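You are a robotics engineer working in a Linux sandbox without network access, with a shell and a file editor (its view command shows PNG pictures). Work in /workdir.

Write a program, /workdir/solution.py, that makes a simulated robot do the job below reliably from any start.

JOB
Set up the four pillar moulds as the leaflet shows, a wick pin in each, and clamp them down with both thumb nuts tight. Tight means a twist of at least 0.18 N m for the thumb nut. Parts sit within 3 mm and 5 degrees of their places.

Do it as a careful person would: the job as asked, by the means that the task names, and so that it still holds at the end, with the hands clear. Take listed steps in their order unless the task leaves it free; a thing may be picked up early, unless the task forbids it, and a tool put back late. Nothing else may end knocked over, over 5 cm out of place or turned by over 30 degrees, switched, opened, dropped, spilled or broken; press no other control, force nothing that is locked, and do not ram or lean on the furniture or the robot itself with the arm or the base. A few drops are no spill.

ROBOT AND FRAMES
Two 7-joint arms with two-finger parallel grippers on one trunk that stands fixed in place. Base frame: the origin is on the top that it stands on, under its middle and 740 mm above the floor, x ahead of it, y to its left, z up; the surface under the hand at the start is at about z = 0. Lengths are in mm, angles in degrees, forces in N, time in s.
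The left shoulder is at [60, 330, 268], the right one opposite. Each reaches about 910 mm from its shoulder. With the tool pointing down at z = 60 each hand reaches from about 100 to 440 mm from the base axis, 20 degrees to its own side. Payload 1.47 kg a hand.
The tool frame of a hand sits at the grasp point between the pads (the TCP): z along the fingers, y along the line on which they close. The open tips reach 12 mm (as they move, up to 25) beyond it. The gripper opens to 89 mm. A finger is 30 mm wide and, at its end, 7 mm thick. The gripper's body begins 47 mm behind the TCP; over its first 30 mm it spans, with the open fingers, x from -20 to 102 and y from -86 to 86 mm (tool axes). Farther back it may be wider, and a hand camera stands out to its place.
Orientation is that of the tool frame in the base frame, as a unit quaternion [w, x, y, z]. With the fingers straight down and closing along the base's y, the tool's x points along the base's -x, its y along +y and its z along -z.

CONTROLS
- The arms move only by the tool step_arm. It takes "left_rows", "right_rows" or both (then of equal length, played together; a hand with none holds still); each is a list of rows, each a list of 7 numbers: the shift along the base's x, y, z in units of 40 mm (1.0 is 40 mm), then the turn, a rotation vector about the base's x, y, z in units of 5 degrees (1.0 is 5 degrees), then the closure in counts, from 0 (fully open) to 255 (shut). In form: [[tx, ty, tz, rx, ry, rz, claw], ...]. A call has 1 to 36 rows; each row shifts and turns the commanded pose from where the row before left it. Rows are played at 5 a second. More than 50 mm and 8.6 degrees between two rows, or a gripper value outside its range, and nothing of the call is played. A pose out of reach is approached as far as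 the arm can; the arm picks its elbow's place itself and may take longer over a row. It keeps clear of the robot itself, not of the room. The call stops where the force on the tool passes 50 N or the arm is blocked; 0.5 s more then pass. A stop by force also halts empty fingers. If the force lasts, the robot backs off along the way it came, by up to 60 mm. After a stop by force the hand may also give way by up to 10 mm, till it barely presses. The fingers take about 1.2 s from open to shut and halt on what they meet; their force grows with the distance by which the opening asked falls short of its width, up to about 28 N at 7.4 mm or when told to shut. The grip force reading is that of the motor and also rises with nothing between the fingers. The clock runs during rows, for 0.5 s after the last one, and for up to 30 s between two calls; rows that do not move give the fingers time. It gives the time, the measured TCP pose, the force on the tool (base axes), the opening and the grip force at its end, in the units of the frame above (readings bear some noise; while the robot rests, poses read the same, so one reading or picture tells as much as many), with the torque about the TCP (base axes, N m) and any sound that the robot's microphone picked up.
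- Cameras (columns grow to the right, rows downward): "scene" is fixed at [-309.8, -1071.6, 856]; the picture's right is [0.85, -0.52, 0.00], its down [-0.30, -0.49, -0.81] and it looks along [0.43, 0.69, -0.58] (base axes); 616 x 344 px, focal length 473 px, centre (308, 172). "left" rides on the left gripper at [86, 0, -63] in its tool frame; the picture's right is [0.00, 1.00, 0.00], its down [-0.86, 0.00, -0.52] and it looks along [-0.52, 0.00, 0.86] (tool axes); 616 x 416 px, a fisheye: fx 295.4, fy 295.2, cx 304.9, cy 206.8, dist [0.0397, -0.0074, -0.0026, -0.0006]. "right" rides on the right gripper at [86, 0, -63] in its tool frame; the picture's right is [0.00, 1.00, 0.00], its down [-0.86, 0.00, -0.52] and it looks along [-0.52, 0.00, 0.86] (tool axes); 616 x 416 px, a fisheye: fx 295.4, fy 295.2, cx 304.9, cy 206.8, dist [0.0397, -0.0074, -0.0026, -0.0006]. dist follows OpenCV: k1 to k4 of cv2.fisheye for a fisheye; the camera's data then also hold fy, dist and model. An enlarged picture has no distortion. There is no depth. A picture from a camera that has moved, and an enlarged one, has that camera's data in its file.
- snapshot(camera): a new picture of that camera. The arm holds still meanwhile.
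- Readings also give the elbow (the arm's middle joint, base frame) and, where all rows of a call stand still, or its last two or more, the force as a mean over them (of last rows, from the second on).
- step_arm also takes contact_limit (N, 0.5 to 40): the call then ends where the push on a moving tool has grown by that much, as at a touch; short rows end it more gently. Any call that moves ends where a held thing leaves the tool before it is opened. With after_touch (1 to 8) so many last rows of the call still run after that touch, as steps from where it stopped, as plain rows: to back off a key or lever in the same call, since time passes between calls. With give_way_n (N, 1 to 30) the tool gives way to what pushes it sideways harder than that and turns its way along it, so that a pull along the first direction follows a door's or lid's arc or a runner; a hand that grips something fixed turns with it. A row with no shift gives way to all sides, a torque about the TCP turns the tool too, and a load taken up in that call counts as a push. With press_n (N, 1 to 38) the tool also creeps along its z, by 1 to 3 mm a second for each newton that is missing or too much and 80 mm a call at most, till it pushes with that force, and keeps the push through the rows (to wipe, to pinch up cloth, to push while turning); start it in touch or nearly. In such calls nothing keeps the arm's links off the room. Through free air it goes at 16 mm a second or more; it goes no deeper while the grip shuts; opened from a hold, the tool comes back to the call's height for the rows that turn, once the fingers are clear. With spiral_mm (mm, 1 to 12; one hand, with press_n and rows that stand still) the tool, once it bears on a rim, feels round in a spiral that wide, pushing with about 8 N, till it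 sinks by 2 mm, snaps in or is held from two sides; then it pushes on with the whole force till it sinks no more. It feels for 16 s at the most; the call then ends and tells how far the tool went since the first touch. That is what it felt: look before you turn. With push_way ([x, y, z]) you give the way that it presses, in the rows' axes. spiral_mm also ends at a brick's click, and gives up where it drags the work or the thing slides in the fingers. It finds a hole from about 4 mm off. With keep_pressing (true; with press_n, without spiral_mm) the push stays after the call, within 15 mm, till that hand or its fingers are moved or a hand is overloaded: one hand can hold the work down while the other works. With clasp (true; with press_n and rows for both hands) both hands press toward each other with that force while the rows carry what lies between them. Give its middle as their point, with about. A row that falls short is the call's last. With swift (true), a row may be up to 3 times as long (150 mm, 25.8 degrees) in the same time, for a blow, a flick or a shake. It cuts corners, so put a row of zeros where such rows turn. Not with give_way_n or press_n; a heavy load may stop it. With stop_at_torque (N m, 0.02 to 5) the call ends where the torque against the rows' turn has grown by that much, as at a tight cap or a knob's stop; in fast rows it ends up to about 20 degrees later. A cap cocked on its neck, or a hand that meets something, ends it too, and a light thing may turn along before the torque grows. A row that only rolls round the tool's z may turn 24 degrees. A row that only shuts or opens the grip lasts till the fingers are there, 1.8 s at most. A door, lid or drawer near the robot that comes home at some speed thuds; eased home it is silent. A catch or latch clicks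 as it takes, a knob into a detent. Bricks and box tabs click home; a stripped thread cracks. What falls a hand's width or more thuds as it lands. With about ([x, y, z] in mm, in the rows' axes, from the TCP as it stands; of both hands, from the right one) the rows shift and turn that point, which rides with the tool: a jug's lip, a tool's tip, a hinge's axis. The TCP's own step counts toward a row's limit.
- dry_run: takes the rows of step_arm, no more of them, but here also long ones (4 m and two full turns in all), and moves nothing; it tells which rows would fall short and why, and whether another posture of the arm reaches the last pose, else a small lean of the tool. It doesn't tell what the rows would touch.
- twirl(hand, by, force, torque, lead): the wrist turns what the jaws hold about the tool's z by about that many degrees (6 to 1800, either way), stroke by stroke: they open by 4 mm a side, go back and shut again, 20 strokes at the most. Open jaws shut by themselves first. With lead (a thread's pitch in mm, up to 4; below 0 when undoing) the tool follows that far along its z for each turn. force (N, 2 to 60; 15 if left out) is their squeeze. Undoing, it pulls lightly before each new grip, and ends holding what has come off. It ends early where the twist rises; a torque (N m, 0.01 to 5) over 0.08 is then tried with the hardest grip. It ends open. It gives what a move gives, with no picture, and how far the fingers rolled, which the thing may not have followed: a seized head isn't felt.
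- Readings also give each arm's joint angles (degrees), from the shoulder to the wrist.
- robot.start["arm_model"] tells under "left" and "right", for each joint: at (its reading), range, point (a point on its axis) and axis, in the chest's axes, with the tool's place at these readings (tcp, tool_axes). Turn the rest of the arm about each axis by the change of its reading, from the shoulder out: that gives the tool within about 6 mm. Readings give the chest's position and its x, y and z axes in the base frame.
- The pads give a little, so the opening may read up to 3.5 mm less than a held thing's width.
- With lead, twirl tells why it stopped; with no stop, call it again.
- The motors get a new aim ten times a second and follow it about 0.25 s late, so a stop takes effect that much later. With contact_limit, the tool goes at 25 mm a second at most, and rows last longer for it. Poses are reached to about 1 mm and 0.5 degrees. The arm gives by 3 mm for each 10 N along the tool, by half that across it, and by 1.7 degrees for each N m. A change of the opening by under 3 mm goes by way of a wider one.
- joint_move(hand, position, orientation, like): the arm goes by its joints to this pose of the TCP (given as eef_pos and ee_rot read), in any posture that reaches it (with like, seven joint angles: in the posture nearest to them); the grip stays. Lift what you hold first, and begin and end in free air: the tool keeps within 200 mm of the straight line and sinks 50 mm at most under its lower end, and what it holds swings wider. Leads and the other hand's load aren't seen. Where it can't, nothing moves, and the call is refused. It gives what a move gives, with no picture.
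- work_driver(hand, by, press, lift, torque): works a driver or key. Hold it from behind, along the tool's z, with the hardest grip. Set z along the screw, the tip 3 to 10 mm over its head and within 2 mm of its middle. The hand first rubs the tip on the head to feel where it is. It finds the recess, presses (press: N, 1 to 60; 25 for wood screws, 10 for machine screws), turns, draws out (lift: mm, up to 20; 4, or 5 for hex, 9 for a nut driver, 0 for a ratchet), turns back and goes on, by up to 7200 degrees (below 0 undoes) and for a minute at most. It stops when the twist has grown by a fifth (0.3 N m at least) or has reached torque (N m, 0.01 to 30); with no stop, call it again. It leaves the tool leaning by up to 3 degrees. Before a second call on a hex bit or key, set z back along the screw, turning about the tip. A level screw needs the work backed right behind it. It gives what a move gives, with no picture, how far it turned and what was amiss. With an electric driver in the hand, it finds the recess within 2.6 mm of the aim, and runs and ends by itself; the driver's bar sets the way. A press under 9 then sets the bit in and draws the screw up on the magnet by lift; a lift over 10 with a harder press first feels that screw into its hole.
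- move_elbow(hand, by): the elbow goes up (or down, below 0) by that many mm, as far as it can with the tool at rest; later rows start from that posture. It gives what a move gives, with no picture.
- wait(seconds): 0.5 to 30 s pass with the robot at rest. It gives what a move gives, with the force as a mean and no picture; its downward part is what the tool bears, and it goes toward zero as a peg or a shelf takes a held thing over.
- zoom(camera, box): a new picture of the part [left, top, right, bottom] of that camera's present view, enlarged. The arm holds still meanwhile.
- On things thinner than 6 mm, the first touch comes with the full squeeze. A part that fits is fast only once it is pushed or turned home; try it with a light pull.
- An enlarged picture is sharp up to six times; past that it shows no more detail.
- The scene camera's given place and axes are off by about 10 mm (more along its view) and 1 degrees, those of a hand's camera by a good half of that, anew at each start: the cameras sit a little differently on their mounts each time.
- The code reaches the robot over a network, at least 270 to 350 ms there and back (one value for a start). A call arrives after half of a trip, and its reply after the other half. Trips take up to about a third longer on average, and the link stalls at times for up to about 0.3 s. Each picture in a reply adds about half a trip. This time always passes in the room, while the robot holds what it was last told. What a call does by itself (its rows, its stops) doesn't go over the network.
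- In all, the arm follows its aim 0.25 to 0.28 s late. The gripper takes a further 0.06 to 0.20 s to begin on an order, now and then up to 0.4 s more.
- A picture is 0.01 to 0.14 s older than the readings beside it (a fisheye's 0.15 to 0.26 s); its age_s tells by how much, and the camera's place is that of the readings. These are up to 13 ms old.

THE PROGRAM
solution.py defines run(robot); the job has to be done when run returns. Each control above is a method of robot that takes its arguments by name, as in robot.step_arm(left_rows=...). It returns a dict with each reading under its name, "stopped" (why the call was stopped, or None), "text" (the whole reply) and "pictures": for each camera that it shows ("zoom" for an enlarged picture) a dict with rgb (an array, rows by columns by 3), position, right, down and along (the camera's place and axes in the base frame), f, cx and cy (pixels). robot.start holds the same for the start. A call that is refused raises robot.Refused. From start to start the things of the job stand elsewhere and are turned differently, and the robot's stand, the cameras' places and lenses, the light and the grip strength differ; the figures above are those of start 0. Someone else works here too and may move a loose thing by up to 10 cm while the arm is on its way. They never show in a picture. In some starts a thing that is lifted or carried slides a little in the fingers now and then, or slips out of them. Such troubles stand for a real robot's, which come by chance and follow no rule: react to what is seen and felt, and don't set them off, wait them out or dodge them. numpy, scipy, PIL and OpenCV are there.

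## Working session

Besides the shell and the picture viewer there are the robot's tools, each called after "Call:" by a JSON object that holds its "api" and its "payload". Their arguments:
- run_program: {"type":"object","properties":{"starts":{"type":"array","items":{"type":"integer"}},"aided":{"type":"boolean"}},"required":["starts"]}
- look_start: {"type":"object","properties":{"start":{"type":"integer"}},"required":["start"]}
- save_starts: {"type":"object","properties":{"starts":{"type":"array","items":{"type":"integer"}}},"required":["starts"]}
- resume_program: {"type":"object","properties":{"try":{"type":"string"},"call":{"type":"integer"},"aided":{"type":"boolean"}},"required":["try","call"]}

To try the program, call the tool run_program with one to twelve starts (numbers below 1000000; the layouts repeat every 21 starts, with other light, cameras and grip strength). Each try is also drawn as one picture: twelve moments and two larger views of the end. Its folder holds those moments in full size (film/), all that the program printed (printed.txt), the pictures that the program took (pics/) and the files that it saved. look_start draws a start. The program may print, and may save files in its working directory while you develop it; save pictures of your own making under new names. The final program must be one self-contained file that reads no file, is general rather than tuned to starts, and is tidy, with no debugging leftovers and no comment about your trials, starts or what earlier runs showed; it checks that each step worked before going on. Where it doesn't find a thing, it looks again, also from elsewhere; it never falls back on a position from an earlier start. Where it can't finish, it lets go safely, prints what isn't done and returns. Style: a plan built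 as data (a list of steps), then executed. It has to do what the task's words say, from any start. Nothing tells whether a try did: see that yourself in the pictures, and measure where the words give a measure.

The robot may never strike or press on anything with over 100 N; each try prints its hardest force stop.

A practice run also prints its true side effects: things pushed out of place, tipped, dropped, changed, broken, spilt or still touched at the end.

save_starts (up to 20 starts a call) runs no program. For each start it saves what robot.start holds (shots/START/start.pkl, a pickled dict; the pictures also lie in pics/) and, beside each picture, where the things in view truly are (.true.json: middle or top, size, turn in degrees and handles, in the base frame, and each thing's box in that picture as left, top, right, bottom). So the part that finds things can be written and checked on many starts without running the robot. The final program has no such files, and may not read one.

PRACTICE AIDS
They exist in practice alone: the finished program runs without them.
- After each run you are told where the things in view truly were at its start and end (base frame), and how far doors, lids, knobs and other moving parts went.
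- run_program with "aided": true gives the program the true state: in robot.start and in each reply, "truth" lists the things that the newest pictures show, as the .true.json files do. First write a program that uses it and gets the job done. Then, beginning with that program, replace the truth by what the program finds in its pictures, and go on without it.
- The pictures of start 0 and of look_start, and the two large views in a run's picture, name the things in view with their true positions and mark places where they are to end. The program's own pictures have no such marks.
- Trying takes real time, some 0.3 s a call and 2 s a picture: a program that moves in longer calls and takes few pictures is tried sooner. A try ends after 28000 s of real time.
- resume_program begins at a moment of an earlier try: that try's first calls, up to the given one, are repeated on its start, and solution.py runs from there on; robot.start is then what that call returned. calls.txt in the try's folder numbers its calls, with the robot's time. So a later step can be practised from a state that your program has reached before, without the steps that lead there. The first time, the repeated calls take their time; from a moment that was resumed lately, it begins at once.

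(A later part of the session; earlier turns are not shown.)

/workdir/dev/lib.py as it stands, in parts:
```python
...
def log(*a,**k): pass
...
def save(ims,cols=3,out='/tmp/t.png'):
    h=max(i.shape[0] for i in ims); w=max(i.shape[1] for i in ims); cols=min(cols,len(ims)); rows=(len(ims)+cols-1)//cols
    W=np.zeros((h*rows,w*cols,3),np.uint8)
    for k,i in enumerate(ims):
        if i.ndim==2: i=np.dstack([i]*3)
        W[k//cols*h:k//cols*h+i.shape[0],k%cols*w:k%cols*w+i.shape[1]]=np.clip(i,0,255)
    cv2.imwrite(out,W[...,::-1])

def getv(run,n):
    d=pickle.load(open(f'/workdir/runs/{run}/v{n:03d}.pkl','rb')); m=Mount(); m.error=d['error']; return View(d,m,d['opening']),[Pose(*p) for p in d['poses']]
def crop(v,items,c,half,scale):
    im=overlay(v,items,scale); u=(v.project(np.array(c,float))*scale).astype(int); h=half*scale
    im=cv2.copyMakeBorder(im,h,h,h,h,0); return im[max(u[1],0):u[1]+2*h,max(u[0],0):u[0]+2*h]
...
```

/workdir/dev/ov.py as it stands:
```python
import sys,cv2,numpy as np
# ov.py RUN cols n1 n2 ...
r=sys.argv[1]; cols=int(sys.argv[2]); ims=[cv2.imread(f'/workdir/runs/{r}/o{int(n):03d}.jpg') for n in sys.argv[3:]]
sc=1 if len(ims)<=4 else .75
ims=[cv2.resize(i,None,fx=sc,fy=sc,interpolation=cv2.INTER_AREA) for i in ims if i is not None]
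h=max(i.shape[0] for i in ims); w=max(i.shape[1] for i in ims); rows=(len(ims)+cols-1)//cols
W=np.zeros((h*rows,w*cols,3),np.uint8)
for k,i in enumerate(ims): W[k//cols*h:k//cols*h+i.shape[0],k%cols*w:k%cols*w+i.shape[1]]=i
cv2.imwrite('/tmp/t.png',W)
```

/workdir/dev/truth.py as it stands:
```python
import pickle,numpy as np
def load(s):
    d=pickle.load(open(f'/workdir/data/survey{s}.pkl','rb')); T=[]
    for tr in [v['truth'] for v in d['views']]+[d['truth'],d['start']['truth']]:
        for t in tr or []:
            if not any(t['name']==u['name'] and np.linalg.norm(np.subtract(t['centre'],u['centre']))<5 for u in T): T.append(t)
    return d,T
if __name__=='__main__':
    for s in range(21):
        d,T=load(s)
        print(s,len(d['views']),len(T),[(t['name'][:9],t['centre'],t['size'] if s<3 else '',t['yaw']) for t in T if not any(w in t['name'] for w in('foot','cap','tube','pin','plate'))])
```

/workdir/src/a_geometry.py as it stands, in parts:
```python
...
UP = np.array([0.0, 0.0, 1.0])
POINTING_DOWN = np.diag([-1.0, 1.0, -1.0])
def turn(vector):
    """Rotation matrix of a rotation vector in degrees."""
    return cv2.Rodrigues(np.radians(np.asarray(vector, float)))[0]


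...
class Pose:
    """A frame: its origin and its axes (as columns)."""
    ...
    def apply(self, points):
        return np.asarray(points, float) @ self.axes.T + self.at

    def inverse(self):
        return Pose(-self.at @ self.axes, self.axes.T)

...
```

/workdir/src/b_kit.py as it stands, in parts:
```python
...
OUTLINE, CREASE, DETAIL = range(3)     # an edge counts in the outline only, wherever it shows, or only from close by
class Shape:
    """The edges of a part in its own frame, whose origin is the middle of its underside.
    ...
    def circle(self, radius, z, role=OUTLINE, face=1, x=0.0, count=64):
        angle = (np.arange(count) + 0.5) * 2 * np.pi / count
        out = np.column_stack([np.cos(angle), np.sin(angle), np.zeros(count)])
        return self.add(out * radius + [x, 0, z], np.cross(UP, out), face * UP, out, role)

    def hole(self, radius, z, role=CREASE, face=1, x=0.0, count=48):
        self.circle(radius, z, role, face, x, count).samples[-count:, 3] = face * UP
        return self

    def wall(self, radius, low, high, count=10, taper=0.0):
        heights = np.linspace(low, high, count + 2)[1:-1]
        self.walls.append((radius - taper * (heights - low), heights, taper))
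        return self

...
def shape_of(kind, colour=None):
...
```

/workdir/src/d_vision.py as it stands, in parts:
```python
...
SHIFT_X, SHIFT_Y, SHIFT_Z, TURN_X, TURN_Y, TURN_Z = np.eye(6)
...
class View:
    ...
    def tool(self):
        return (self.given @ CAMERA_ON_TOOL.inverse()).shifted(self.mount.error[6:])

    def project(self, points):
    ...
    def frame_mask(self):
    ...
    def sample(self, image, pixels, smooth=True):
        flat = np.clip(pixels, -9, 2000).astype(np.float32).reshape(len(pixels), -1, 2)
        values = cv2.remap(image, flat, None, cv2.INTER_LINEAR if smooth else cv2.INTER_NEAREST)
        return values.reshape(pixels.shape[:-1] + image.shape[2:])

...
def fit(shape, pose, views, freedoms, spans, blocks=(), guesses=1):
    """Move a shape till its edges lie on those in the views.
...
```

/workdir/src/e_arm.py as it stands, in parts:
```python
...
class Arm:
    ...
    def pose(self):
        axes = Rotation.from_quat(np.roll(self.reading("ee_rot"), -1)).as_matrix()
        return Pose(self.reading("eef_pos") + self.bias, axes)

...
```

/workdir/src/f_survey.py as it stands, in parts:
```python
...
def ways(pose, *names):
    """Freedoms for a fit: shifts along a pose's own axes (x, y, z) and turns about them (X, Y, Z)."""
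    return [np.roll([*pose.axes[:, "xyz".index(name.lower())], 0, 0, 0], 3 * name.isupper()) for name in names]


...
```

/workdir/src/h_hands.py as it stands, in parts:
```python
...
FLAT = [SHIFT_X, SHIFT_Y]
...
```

View /tmp/t.png

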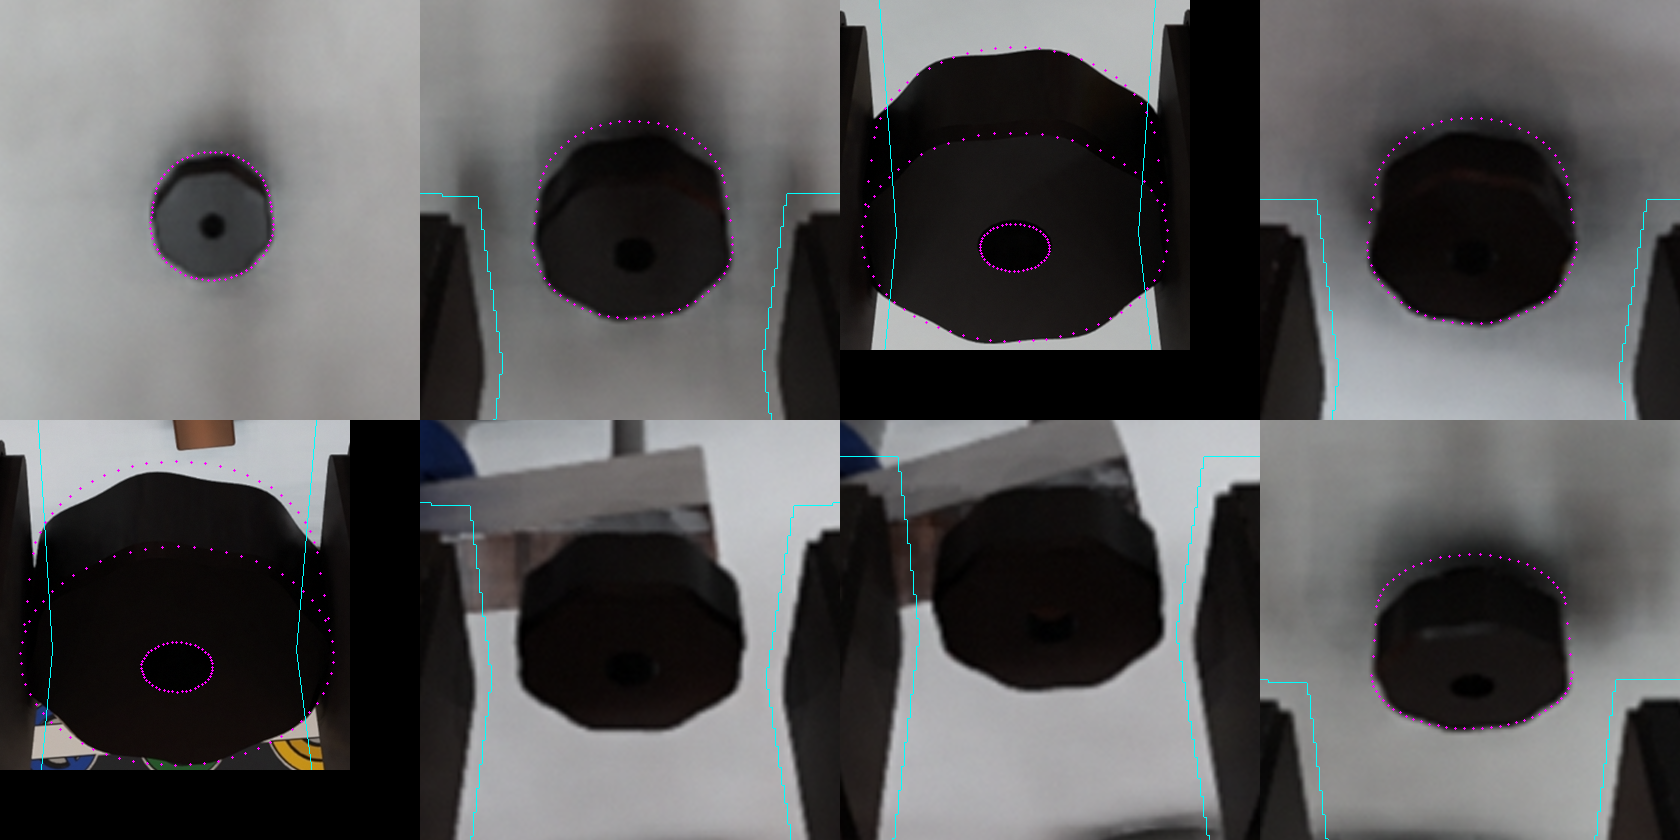

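```bash
cd /workdir; python3 - <<'E'
import sys; sys.path.insert(0,'/workdir/dev')
from lib import *
ims=[]
for n,dz in ((16,4.18),(24,1.57),(13,4.84),(21,-.09)):
    v,P=getv('019_start7',n); h=v.tool.inverse()@P[0]; print(h.at,v.opening)
    if n in(16,24):
        top=v.tool@Pose([0,0,h.at[2]-dz-18],POINTING_DOWN)
    else: continue
    for lower in (0,8):
        xs=np.arange(-22,22,.08)
        g=np.stack(np.broadcast_arrays(xs[None],xs[:,None],-float(lower)),-1)
        im=v.sample(v.rgb,v.project(top.apply(g))); im=np.uint8(255*(im/255)**.45)
        for x in range(-20,21,5):
            k=int((x+22)/.08); cv2.line(im,(k,0),(k,12),(255,255,0),1); cv2.line(im,(0,k),(12,k),(255,255,0),1)
        for r in (3,13.5,15): cv2.circle(im,(275,275),int(r/.08),(255,0,255),1)
        ims.append(im)
save(ims,2)
E
```

```text
[-6.83 -0.26 34.16] 28.1
[-4.58 -0.11 31.8 ] 28.6
[ 0.31 -0.27 39.13] 28.6
[10.33 -0.13 34.44] 28.7
```

View /tmp/t.png

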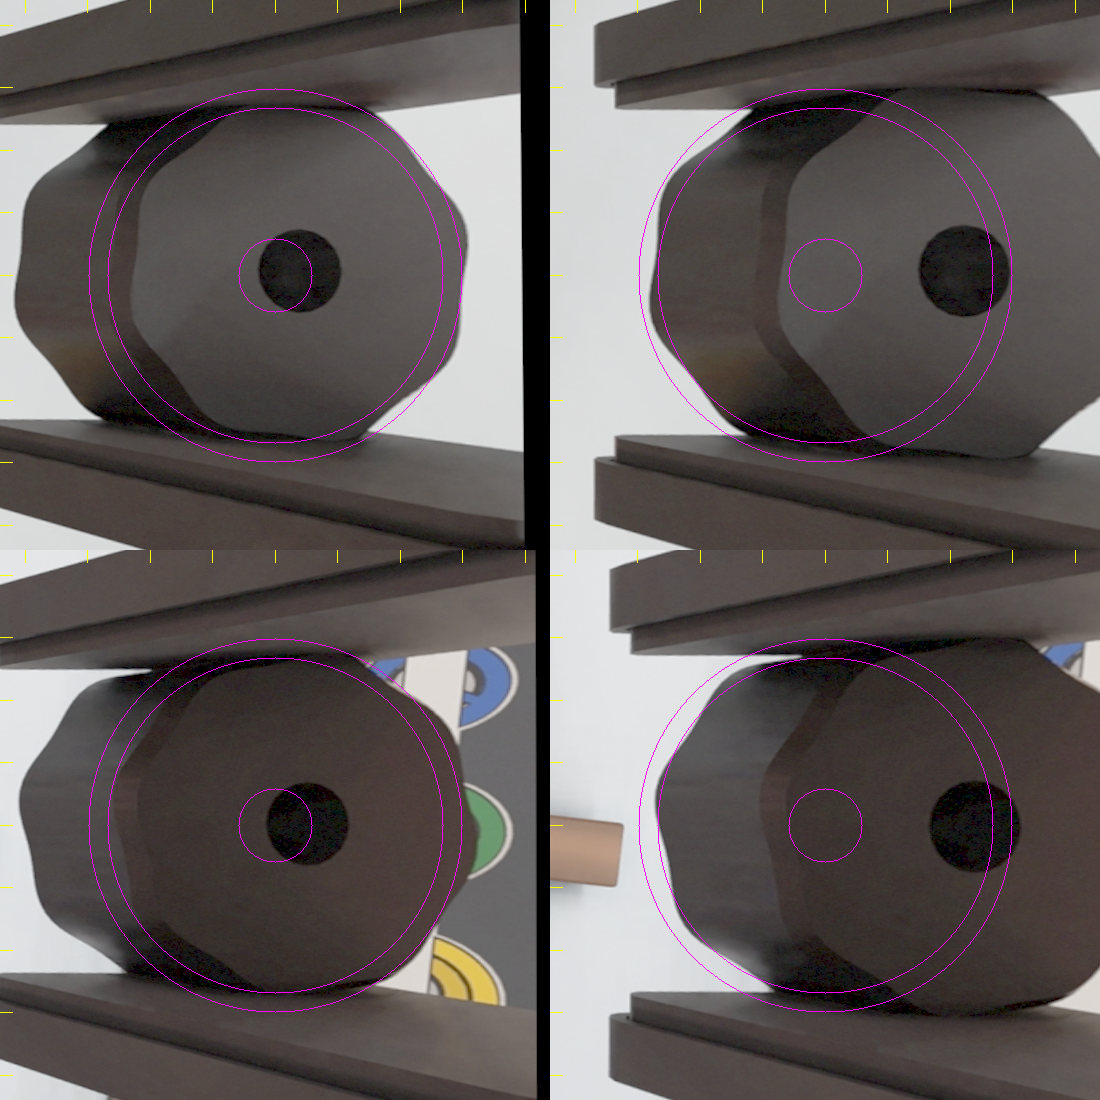

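```bash
cd /workdir; grep -v "^left\|^chest\|elbow\|ee_rot\|ft_force\|grip_w" runs/019_start7/text.txt | tail -42; sed -n '/^4[89][0-9]\|^5[0-9][0-9]/p' runs/019_start7/calls.txt | awk '{printf "%s:%s %s, ",$1,$2,$4}' | cut -c1-1200
```

```text
heard: thud
fingers rolled: 170.0
strokes: 2
stopped: the grip shut on nothing

time: 1118.3
right_eef_pos: [374.3, -31.6, 164.7]
right_mean force: [-0.05, 0.01, 0.22]
right_torque: [0.04, 0.0, -0.02]
right_finger_force: 0.1
right_joint angles: [47.9, -2.1, -4.9, 130.2, 1.3, 52.3, 50.5]
fingers rolled: 720.0
strokes: 5

time: 1184.2
right_eef_pos: [373.5, -31.2, 161.9]
right_mean force: [-0.17, -0.2, 0.12]
right_torque: [0.03, 0.04, 0.02]
right_finger_force: 0.1
right_joint angles: [24.8, -2.1, 18.3, 130.7, 2.1, 51.5, 149.7]
fingers rolled: 1000.0
strokes: 7

time: 1247.6
right_eef_pos: [373.3, -31.3, 159.1]
right_mean force: [0.15, -0.03, -0.01]
right_torque: [0.02, 0.0, 0.0]
right_finger_force: 0.0
right_joint angles: [20.0, -2.1, 23.2, 131.2, 1.8, 50.8, 149.9]
fingers rolled: 900.0
strokes: 6

time: 1319.9
right_eef_pos: [372.7, -31.5, 156.0]
right_mean force: [-0.07, -0.21, -0.01]
right_torque: [0.02, -0.02, 0.03]
right_finger_force: 0.1
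right_joint angles: [20.7, -1.9, 22.6, 131.6, 1.7, 50.1, 56.8]
fingers rolled: 864.0
strokes: 7
stopped: the twist at the wrist rose to the torque asked for

480:893.1 step_arm, 481:894.2 step_arm, 482:897.9 step_arm, 483:899.7 step_arm, 484:901.1 step_arm, 485:901.5 dry_run, 486:906.7 step_arm, 487:907.0 zoom, 488:907.5 snapshot, 489:914.5 dry_run, 490:921.1 step_arm, 491:921.4 snapshot, 492:922.9 step_arm, 493:923.2 snapshot, 494:924.4 step_arm, 495:925.5 step_arm, 496:926.5 step_arm, 497:928.3 step_arm, 498:930.0 step_arm, 499:931.2 step_arm, 500:932.0 dry_run, 501:939.2 step_arm, 502:939.5 zoom, 503:942.2 step_arm, 504:944.8 step_arm, 505:946.4 step_arm, 506:947.8 step_arm, 507:949.7 dry_run, 508:952.3 step_arm, 509:952.6 snapshot, 510:954.5 step_arm, 511:954.8 snapshot, 512:956.0 step_arm, 513:957.0 step_arm, 514:958.1 step_arm, 515:959.9 step_arm, 516:961.5 step_arm, 517:962.8 step_arm, 518:963.2 dry_run, 519:966.8 step_arm, 520:967.1 zoom, 521:968.7 step_arm, 522:969.8 step_arm, 523:970.8 step_arm, 524:971.8 step_arm, 525:973.8 step_arm, 526:995.0 twirl, 527:995.3 snapshot, 528:996.7 step_arm, 529:997.8 step_arm, 530:1002.4 dry_run, 531:1007.4 step_arm, 532:1007.7 snapshot, 533:1009.3 step_arm, 534:1009.6 snapshot, 535:1010.9 step_arm, 536:1012.0 step_arm, 537:1013.0 step_arm, 538:1014.9 step_arm, 539:1016.5 step_arm, 540:1017.7 
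```

View /workdir/runs/019_start7/film.png

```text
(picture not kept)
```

```bash
cd /workdir
cat > /tmp/n1.py <<'E'
import sys; sys.path.insert(0,'/workdir/dev')
from lib import *
for rt,rl,zl in ((13.5,14.5,8.5),(13.5,14.5,9),(13.7,14.5,8),(13.4,14.3,8.5)):
  sh=Shape("light",-1).circle(rt,18,OUTLINE).circle(rl,zl,face=-1).wall(rl,zl,17,3).hole(3.25,18,DETAIL,count=40)
  out=[];ims=[]
  for n in (11,12,14,15,19,20,22,23):
    v,P=getv('019_start7',n); f=fit(sh,P[0],[v],FLAT,[5,5]); out.append((f.pose.at[:2].round(1).tolist(),round(f.quality,2)))
  print(out)
  for n,dz in ((16,4.18),(24,1.57)):
    v,P=getv('019_start7',n); v.open_pixels=v.frame_mask(); h=v.tool.inverse()@P[0]; p=v.tool@Pose([-2.3,0,h.at[2]-dz],h.axes)
    f=fit(sh,p,[v],ways(v.tool,'x','y'),[3,1]); g=fit(sh,p,[v],ways(v.tool,'x','y','z'),[3,1,3]); print((v.tool.inverse()@f.pose).at,round(f.quality,2),(v.tool.inverse()@g.pose).at,round(g.quality,2))
E
python3 /tmp/n1.py
```

```text
[([104.1, 489.7], 0.94), ([104.4, 491.3], 0.83), ([211.1, 114.8], 0.91), ([211.4, 113.7], 0.9), ([83.5, -10.4], 0.9), ([85.9, -10.5], 0.72), ([207.7, 122.0], 0.88), ([207.0, 121.9], 0.87)]
[-1.74 -0.25 29.97] 0.94 [-0.36 -0.26 28.78] 0.96
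[-2.77 -0.15 30.23] 0.91 [-2.19 -0.16 29.74] 0.94
[([104.2, 489.8], 0.9), ([104.5, 491.5], 0.86), ([211.1, 114.8], 0.88), ([211.4, 113.5], 0.87), ([83.6, -10.4], 0.91), ([86.2, -10.5], 0.73), ([207.7, 121.9], 0.87), ([206.9, 121.9], 0.83)]
[-1.69 -0.25 29.97] 0.85 [-0.21 -0.26 28.65] 0.97
[-2.75 -0.16 30.23] 0.85 [-1.71 -0.18 29.34] 0.91
[([104.2, 489.7], 0.91), ([104.5, 491.3], 0.76), ([211.2, 114.8], 0.97), ([211.3, 113.6], 0.83), ([83.5, -10.5], 0.89), ([86.1, -10.5], 0.6), ([207.7, 121.9], 0.91), ([207.0, 121.9], 0.73)]
[-1.73 -0.27 29.97] 0.96 [-1.66 -0.27 29.91] 0.94
[-2.77 -0.15 30.23] 0.84 [-3.08 -0.14 30.5 ] 0.89
[([104.1, 489.7], 0.9), ([104.2, 491.4], 0.86), ([211.0, 114.8], 0.81), ([211.5, 113.6], 0.84), ([83.5, -10.3], 0.91), ([86.0, -10.3], 0.79), ([207.7, 121.8], 0.86), ([206.9, 122.0], 0.84)]
[-1.72 -0.28 29.97] 0.85 [ 0.34 -0.27 28.17] 0.96
[-2.77 -0.13 30.23] 0.86 [-1.52 -0.18 29.17] 0.92
```

```bash
cd /workdir; cat > /tmp/n1.py <<'E'
import sys; sys.path.insert(0,'/workdir/dev')
from lib import *
sh=Shape("light",-1).circle(13.5,18,OUTLINE).circle(14.5,8.5,face=-1).wall(14.5,8.5,17,3).hole(3.25,18,CREASE,count=40)
ims=[]
for ns in ((11,12),(14,15),(19,20),(22,23)):
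    V=[getv('019_start7',n)[0] for n in ns]; p=getv('019_start7',ns[0])[1][0]
    f=fit(sh,p,V,FLAT+[SHIFT_Z],[5,5,3]); print(f.pose.at,f.quality)
    ims+=[crop(v,[(sh,f.pose)],f.pose.at+UP*12,45,4) for v in V]
save([np.uint8(255*(i/255)**.6) for i in ims],4)
E
python3 /tmp/n1.py; grep -h "found nut" runs/018_start*/log.txt; grep -l -i "thumb nut" -r shots start0 runs/*/pics/*.json 2>/dev/null | head -3
```

```text
[103.93 488.73  -1.4 ] 0.8962427927379722
[211.21 115.23  -1.78] 0.8493150684931506
[ 82.25 -10.3   -1.38] 0.8731777470612888
[207.89 122.07  -0.89] 0.8178617081479903
found nut [173.31  -0.48   0.  ] 0.0 1.0 
found nut [621.99 362.83   0.  ] 0.0 1.0 
found nut [ 266.34 -163.94    0.  ] 0.0 1.0 
found nut [224.62 178.25   0.  ] 0.0 0.99 
found nut [272.25  90.56   0.  ] 0.0 1.0 
found nut [370.95 438.76   0.  ] 0.0 1.0 
found nut [ 81.55 -11.78   0.  ] 0.0 0.99 
found nut [104.49 487.28   0.  ] 0.0 0.96 
```

View /tmp/t.png

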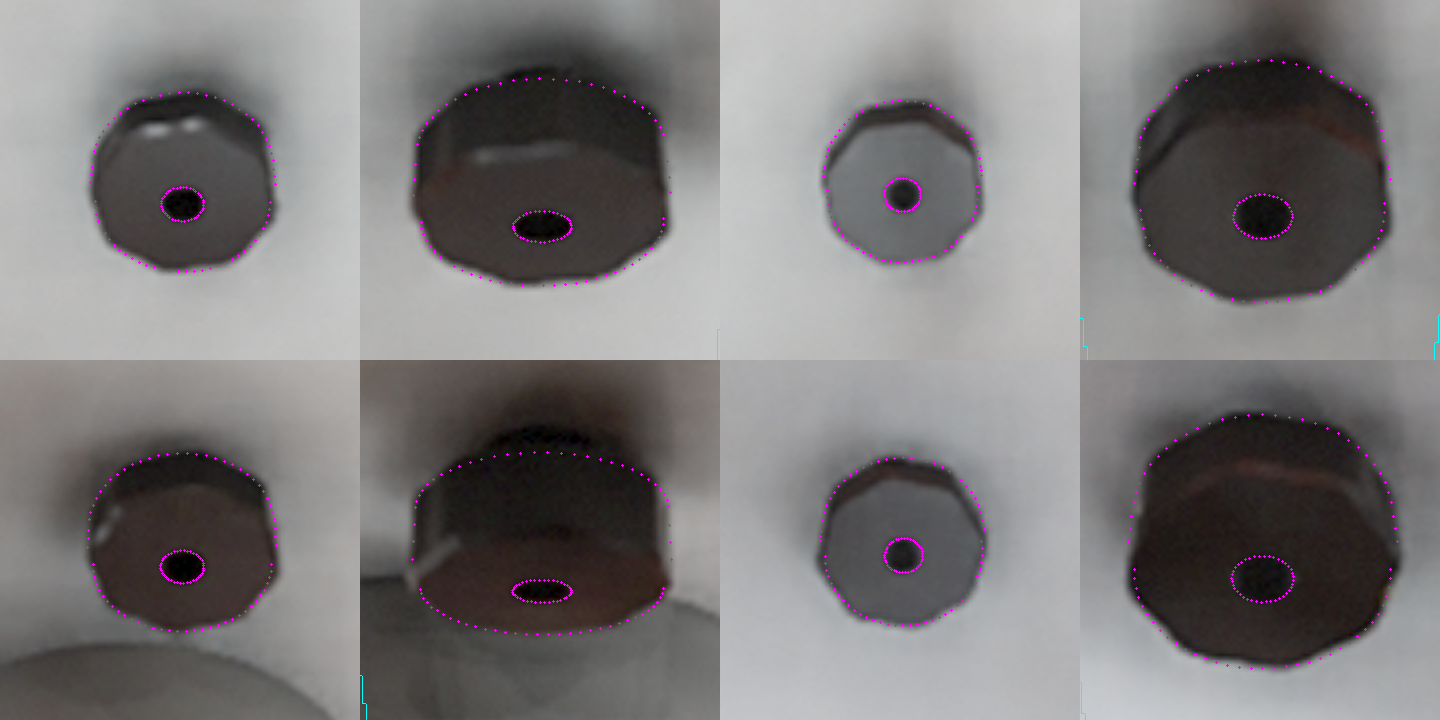

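```bash
cd /workdir; for s in 7 10 15; do awk '/^STEP/{blk=$0; bad=0; next} {blk=blk"\n"$0} /^press [2-9]/{bad=1} /^check/{if(bad)print blk; bad=0}' runs/018_start$s/log.txt | grep -v "^see\|^grip\|^station"| cut -c1-110; done; sed -n 373,381p runs/018_start10/calls.txt
```

```text
STEP set in the pin at the yellow mould call 185 t=370
== pin left 0.25 -20.0 0.0 386.4 
hold [ 0.45 -0.04 -1.65] [-0.    0.37  0.  ] 0.87 1 [050]
seat [-0.77 -0.9   0.  ] 0.89 92 [051]
ready [-0.52 -0.75 -0.05] [-0.42 -0.17 -0.24] 
touch [-0.32 -0.95  5.55] [-0.9  1.1  1.1] 
press 5.24 [-1.8  2.7  8.3] 
hold [ 0.22 -0.06  0.16] [-0.    0.19  0.  ] 0.83 1 [052]
hold [-0.04 -0.   -0.1 ] [-0.   -0.04  0.  ] 0.91 1 [053]
seat [-0.19  0.16  0.  ] 0.9 94 [054]
ready [-0.63  0.03  0.09] [0.02 0.06 0.33] 
touch [-0.83  0.43  1.59] [-0.7 -0.3  0.6] 
press 1.28 [-1.5  2.2  8.8] 
check [ 0.53 -0.01  2.1 ] 1.45 0.92 [055]
STEP set in the pin at the green mould call 204 t=411
== pin right 3.45 -150.0 0.0 426.1 
hold [ 1.84 -0.16 -2.76] [ 0.    1.51 -0.  ] 0.81 8 [055]
seat [0.32 0.28 0.  ] 0.9 90 [056]
ready [ 0.59 -0.65 -0.05] [-0.27  0.17  0.2 ] 
touch [-0.21  0.25  2.85] [0.7 0.1 0.9] 
press 2.55 [-0.9 -0.6  7.5] 
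hold [-1.63 -0.27  2.45] [ 0.   -1.39 -0.  ] 0.75 8 [057]
check [-0.6  -1.84 -1.54] 0.65 0.91 [058]
STEP set in the tube at the red mould call 244 t=485
== red tube left 5.57 -210.0 0.0 500.5 
hold [-0.63 -0.33  0.08] [-0.    0.03 -0.  ] 0.96 1 [064]
seat [ 0.04 -0.5   0.  ] 0.53 32 [065]
ready [-0.36  0.08 -0.38] [-0.16  0.08 -0.31] 
touch [ 0.14 -0.32  8.42] [-0.1  1.3  0.5] 
press 8.12 [-2.4  2.5  7.2] 
hold [ 0.29 -0.   -0.14] [-0.    0.07  0.  ] 0.96 1 [066]
hold [-0.47  0.01  0.1 ] [ 0.   -0.16  0.  ] 0.97 1 [067]
seat [-0.16  1.27  0.  ] 0.73 30 [068]
ready [-0.1   0.25 -0.55] [-0.09  0.09 -0.15] 
touch [ 0.1   0.15 -0.35] [-0.2  0.   1.6] 
check [-0.39  0.69 -0.88] 0.48 1.0 [069]
STEP set in the tube at the green mould call 292 t=567
== green tube left 2.95 -90.0 0.0 577.0 
hold [-0.61 -0.3   0.3 ] [ 0.   -0.03 -0.  ] 0.94 1 [075]
seat [0.56 2.97 0.  ] 0.53 45 [076]
ready [0.7  0.91 0.1 ] [0.15 0.09 0.06] 
touch [-0.3  -0.49  9.2 ] [-0.6 -0.2  0.3] 
press 8.6 [-2.3  0.1  6.5] 
hold [ 5.32  0.03 -0.35] [0.  4.9 0. ] 0.88 1 [077]
hold [ 0.24  0.02 -0.07] [-0.    0.13 -0.  ] 0.92 1 [078]
seat [-0.37  0.14  0.  ] 0.47 44 [079]
ready [0.28 0.18 0.15] [-0.54 -0.21  0.38] 
touch [-0.52 -0.82  9.45] [ 0.1 -0.7  0.2] 
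press 9.05 [-1.6  0.1  6.9] 
hold [ 2.62  0.06 -0.35] [ 0.    2.37 -0.  ] 0.82 1 [080]
spiral 6.17 [ 1.  -1.1  5.9] chest axes: [[1.0, 0.0, 0.0001], [0.0, 1.0, 0.0], [-0.0001, 0.0, 1.0]] 
hold [ 2.88 -0.08 -2.62] [0.   3.07 0.  ] 0.91 1 [081]
seat [-0.51 -3.48  0.  ] 0.7 43 [082]
ready [-0.84 -0.05 -0.35] [-0.14 -0.1  -0.13] 
touch [-0.34 -0.35  7.45] [-0.6 -0.8 -1.2] 
press -0.23 [-3.   1.9  8.5] 
check [-0.37 -0.   -0.45] 0.61 0.95 [083]
STEP set in the tube at the red mould call 250 t=483
== red tube left 3.88 -220.0 0.0 498.6 
hold [-0.87 -0.3   0.71] [0.   0.03 0.  ] 0.92 1 [062]
seat [0.09 0.54 0.  ] 0.79 33 [063]
ready [ 0.27  0.19 -0.5 ] [-0.16  0.09  0.08] 
touch [ 1.27 -0.61  7.8 ] [ 0.6  0.3 -0.1] 
press 6.99 [-2.8  1.6  7.7] 
hold [ 1.45 -0.05 -0.27] [0.   1.13 0.  ] 0.93 1 [064]
hold [-0.55 -0.04  0.18] [-0.   -0.17 -0.  ] 0.92 1 [065]
seat [ 0.91 -0.48  0.  ] 0.78 36 [066]
ready [-0.08  0.09  0.3 ] [ 0.18 -0.1   0.08] 
touch [-0.08  0.49 -0.4 ] [-0.7 -0.3  0.4] 
check [-1.15 -0.23 -0.94] 0.56 0.94 [067]
373 729.4 s snapshot
374 733.4 s dry_run
375 739.8 s step_arm
376 740.2 s dry_run
377 748.7 s step_arm
378 749.8 s step_arm
379 751.0 s step_arm
380 752.1 s step_arm
381 753.5 s dry_run
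```

```bash
cd /workdir; python3 dev/ov.py 018_start10 3 65 76 82 55 57 54
```

```text
(no output)
```

View /tmp/t.png

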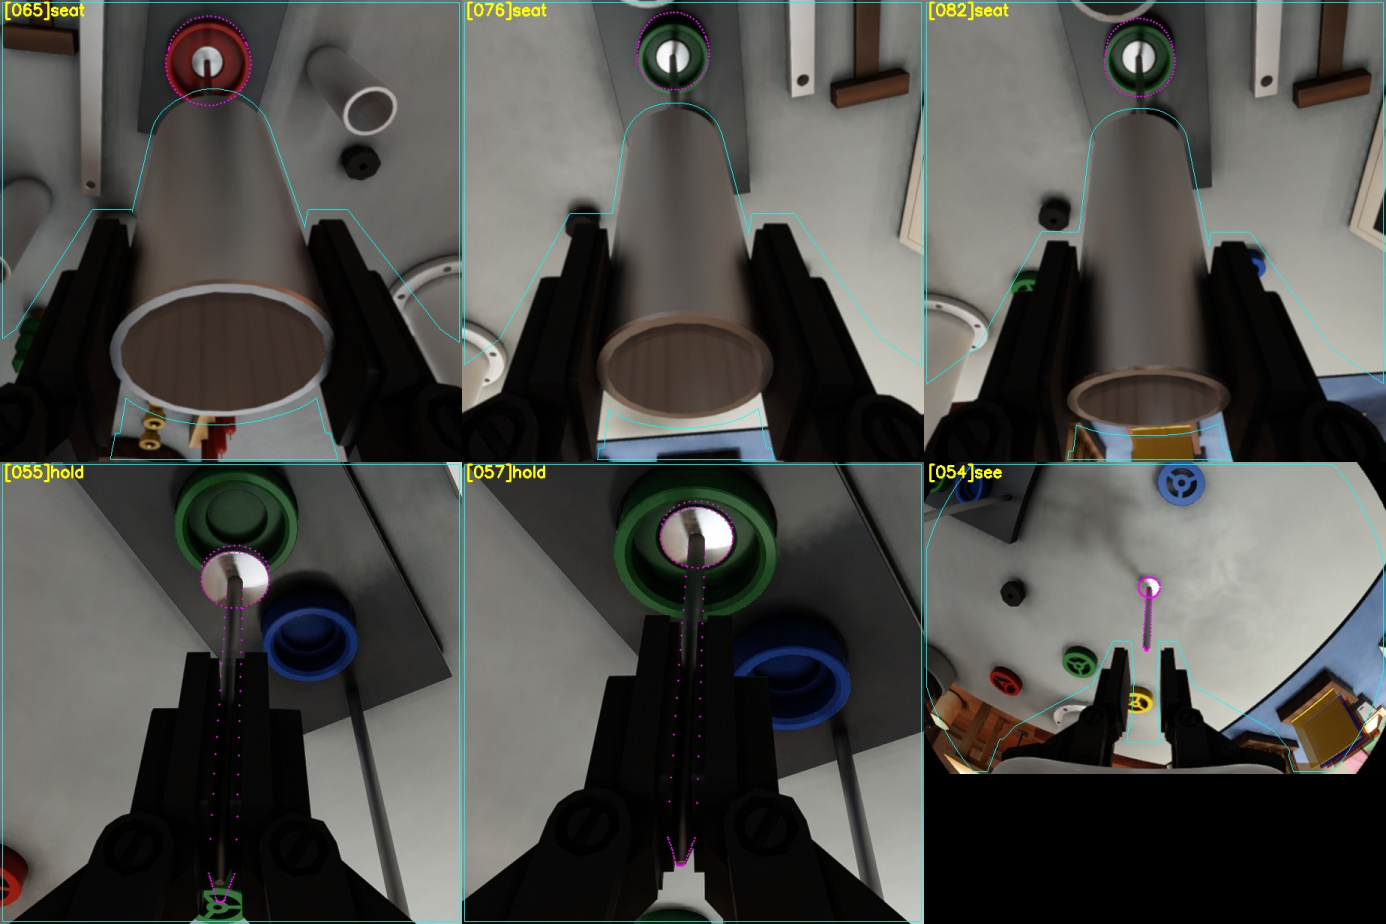

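```bash
cd /workdir; cat > /tmp/h1.py <<'E'
import sys,re; sys.path.insert(0,'/workdir/dev')
from lib import *
for s in (1,7,10,15):
  run=f'018_start{s}'; name=None
  for l in open(f'/workdir/runs/{run}/log.txt'):
    if l.startswith('=='): name=l.split()[1:3]; first=True
    if l.startswith('hold') and name[0]=='pin' and first:
        first=False
        a,b=[np.array(x.split(),float) for x in re.findall(r'\[([^\]]*)\]',l)[:2]]; n=int(re.findall(r'\[(\d\d\d)\]',l)[0])
        v,P=getv(run,n); v.open_pixels=v.frame_mask(); tool=v.tool; h=tool.inverse()@P[0]; h0=Pose(h.at-a,turn(-b)@h.axes); pose=tool@h0
        pads, across = tool.apply(UP * 12), tool.axes[:, 1]
        fr=[ways(tool, "z")[0], [*np.cross(np.radians(across), pose.at - pads), *across], *ways(tool, "y")]
        sh=shape_of('pin'); f=fit(sh,pose,[v],fr,[0,0,0]); g=fit(sh,pose,[v],fr,[1.2,1,0])
        print(s,n,a,l.split(']')[2].split()[0],'| local',(tool.inverse()@f.pose).at-h0.at,round(f.quality,2),'| small',(tool.inverse()@g.pose).at-h0.at,round(g.quality,2))
E
python3 /tmp/h1.py
```

```text
1 52 [-0.06 -0.15 13.28] 0.84 | local [-0.06 -0.17  0.32] 0.43 | small [ 1.51 -0.18  0.6 ] 0.4
1 56 [ 0.51 -0.49  3.01] 0.84 | local [ 0.47 -0.54 -0.54] 0.61 | small [ 2.39 -0.56 -0.19] 0.79
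1 60 [ 0.31 -0.29  0.01] 0.81 | local [ 0.31 -0.29  0.01] 0.81 | small [-0.16 -0.25  0.77] 0.76
1 64 [-0.01 -0.13  0.29] 0.79 | local [-0.16 -0.14  0.26] 0.8 | small [-0.15 -0.11  0.46] 0.79
7 46 [-0.41 -0.07  0.42] 0.87 | local [-0.12 -0.1  -0.05] 0.87 | small [-0.61 -0.02  0.72] 0.87
7 50 [ 0.45 -0.04 -1.65] 0.87 | local [-0.45 -0.16 -0.18] 0.8 | small [-0.66 -0.06  0.27] 0.81
7 57 [ 0.03 -0.12 -0.26] 0.8 | local [ 0.03 -0.13 -0.26] 0.79 | small [ 0.03 -0.13 -0.26] 0.8
7 61 [ 0.06 -0.07 -0.02] 0.83 | local [ 0.06 -0.07 -0.02] 0.83 | small [ 0.06 -0.07 -0.02] 0.83
10 47 [-0.12 -0.26 -0.32] 0.7 | local [-0.41 -0.13  0.14] 0.7 | small [-0.95 -0.2   1.39] 0.59
10 51 [ 0.09 -0.25  0.  ] 0.77 | local [ 0.09 -0.25 -0.  ] 0.77 | small [ 0.09 -0.25 -0.  ] 0.77
10 55 [ 1.84 -0.16 -2.76] 0.81 | local [ 0.24 -0.29 -0.29] 0.78 | small [-0.25 -0.25  0.49] 0.67
10 60 [-0.18 -0.12  0.3 ] 0.78 | local [-0.17 -0.12  0.28] 0.78 | small [-0.18 -0.12  0.3 ] 0.78
15 46 [-0.4  -0.27 -0.17] 0.71 | local [-0.4  -0.27 -0.17] 0.71 | small [-0.4  -0.27 -0.17] 0.71
15 50 [ 0.32 -0.17  1.18] 0.77 | local [ 0.6  -0.18  0.49] 0.72 | small [ 0.35 -0.21  1.05] 0.76
15 54 [-1.34 -0.05 -0.02] 0.77 | local [-1.34 -0.05 -0.02] 0.77 | small [-1.44 -0.03  0.13] 0.76
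15 58 [-0.17 -0.19  0.97] 0.82 | local [ 0.21 -0.28  0.26] 0.81 | small [-0.17 -0.19  0.97] 0.82
```

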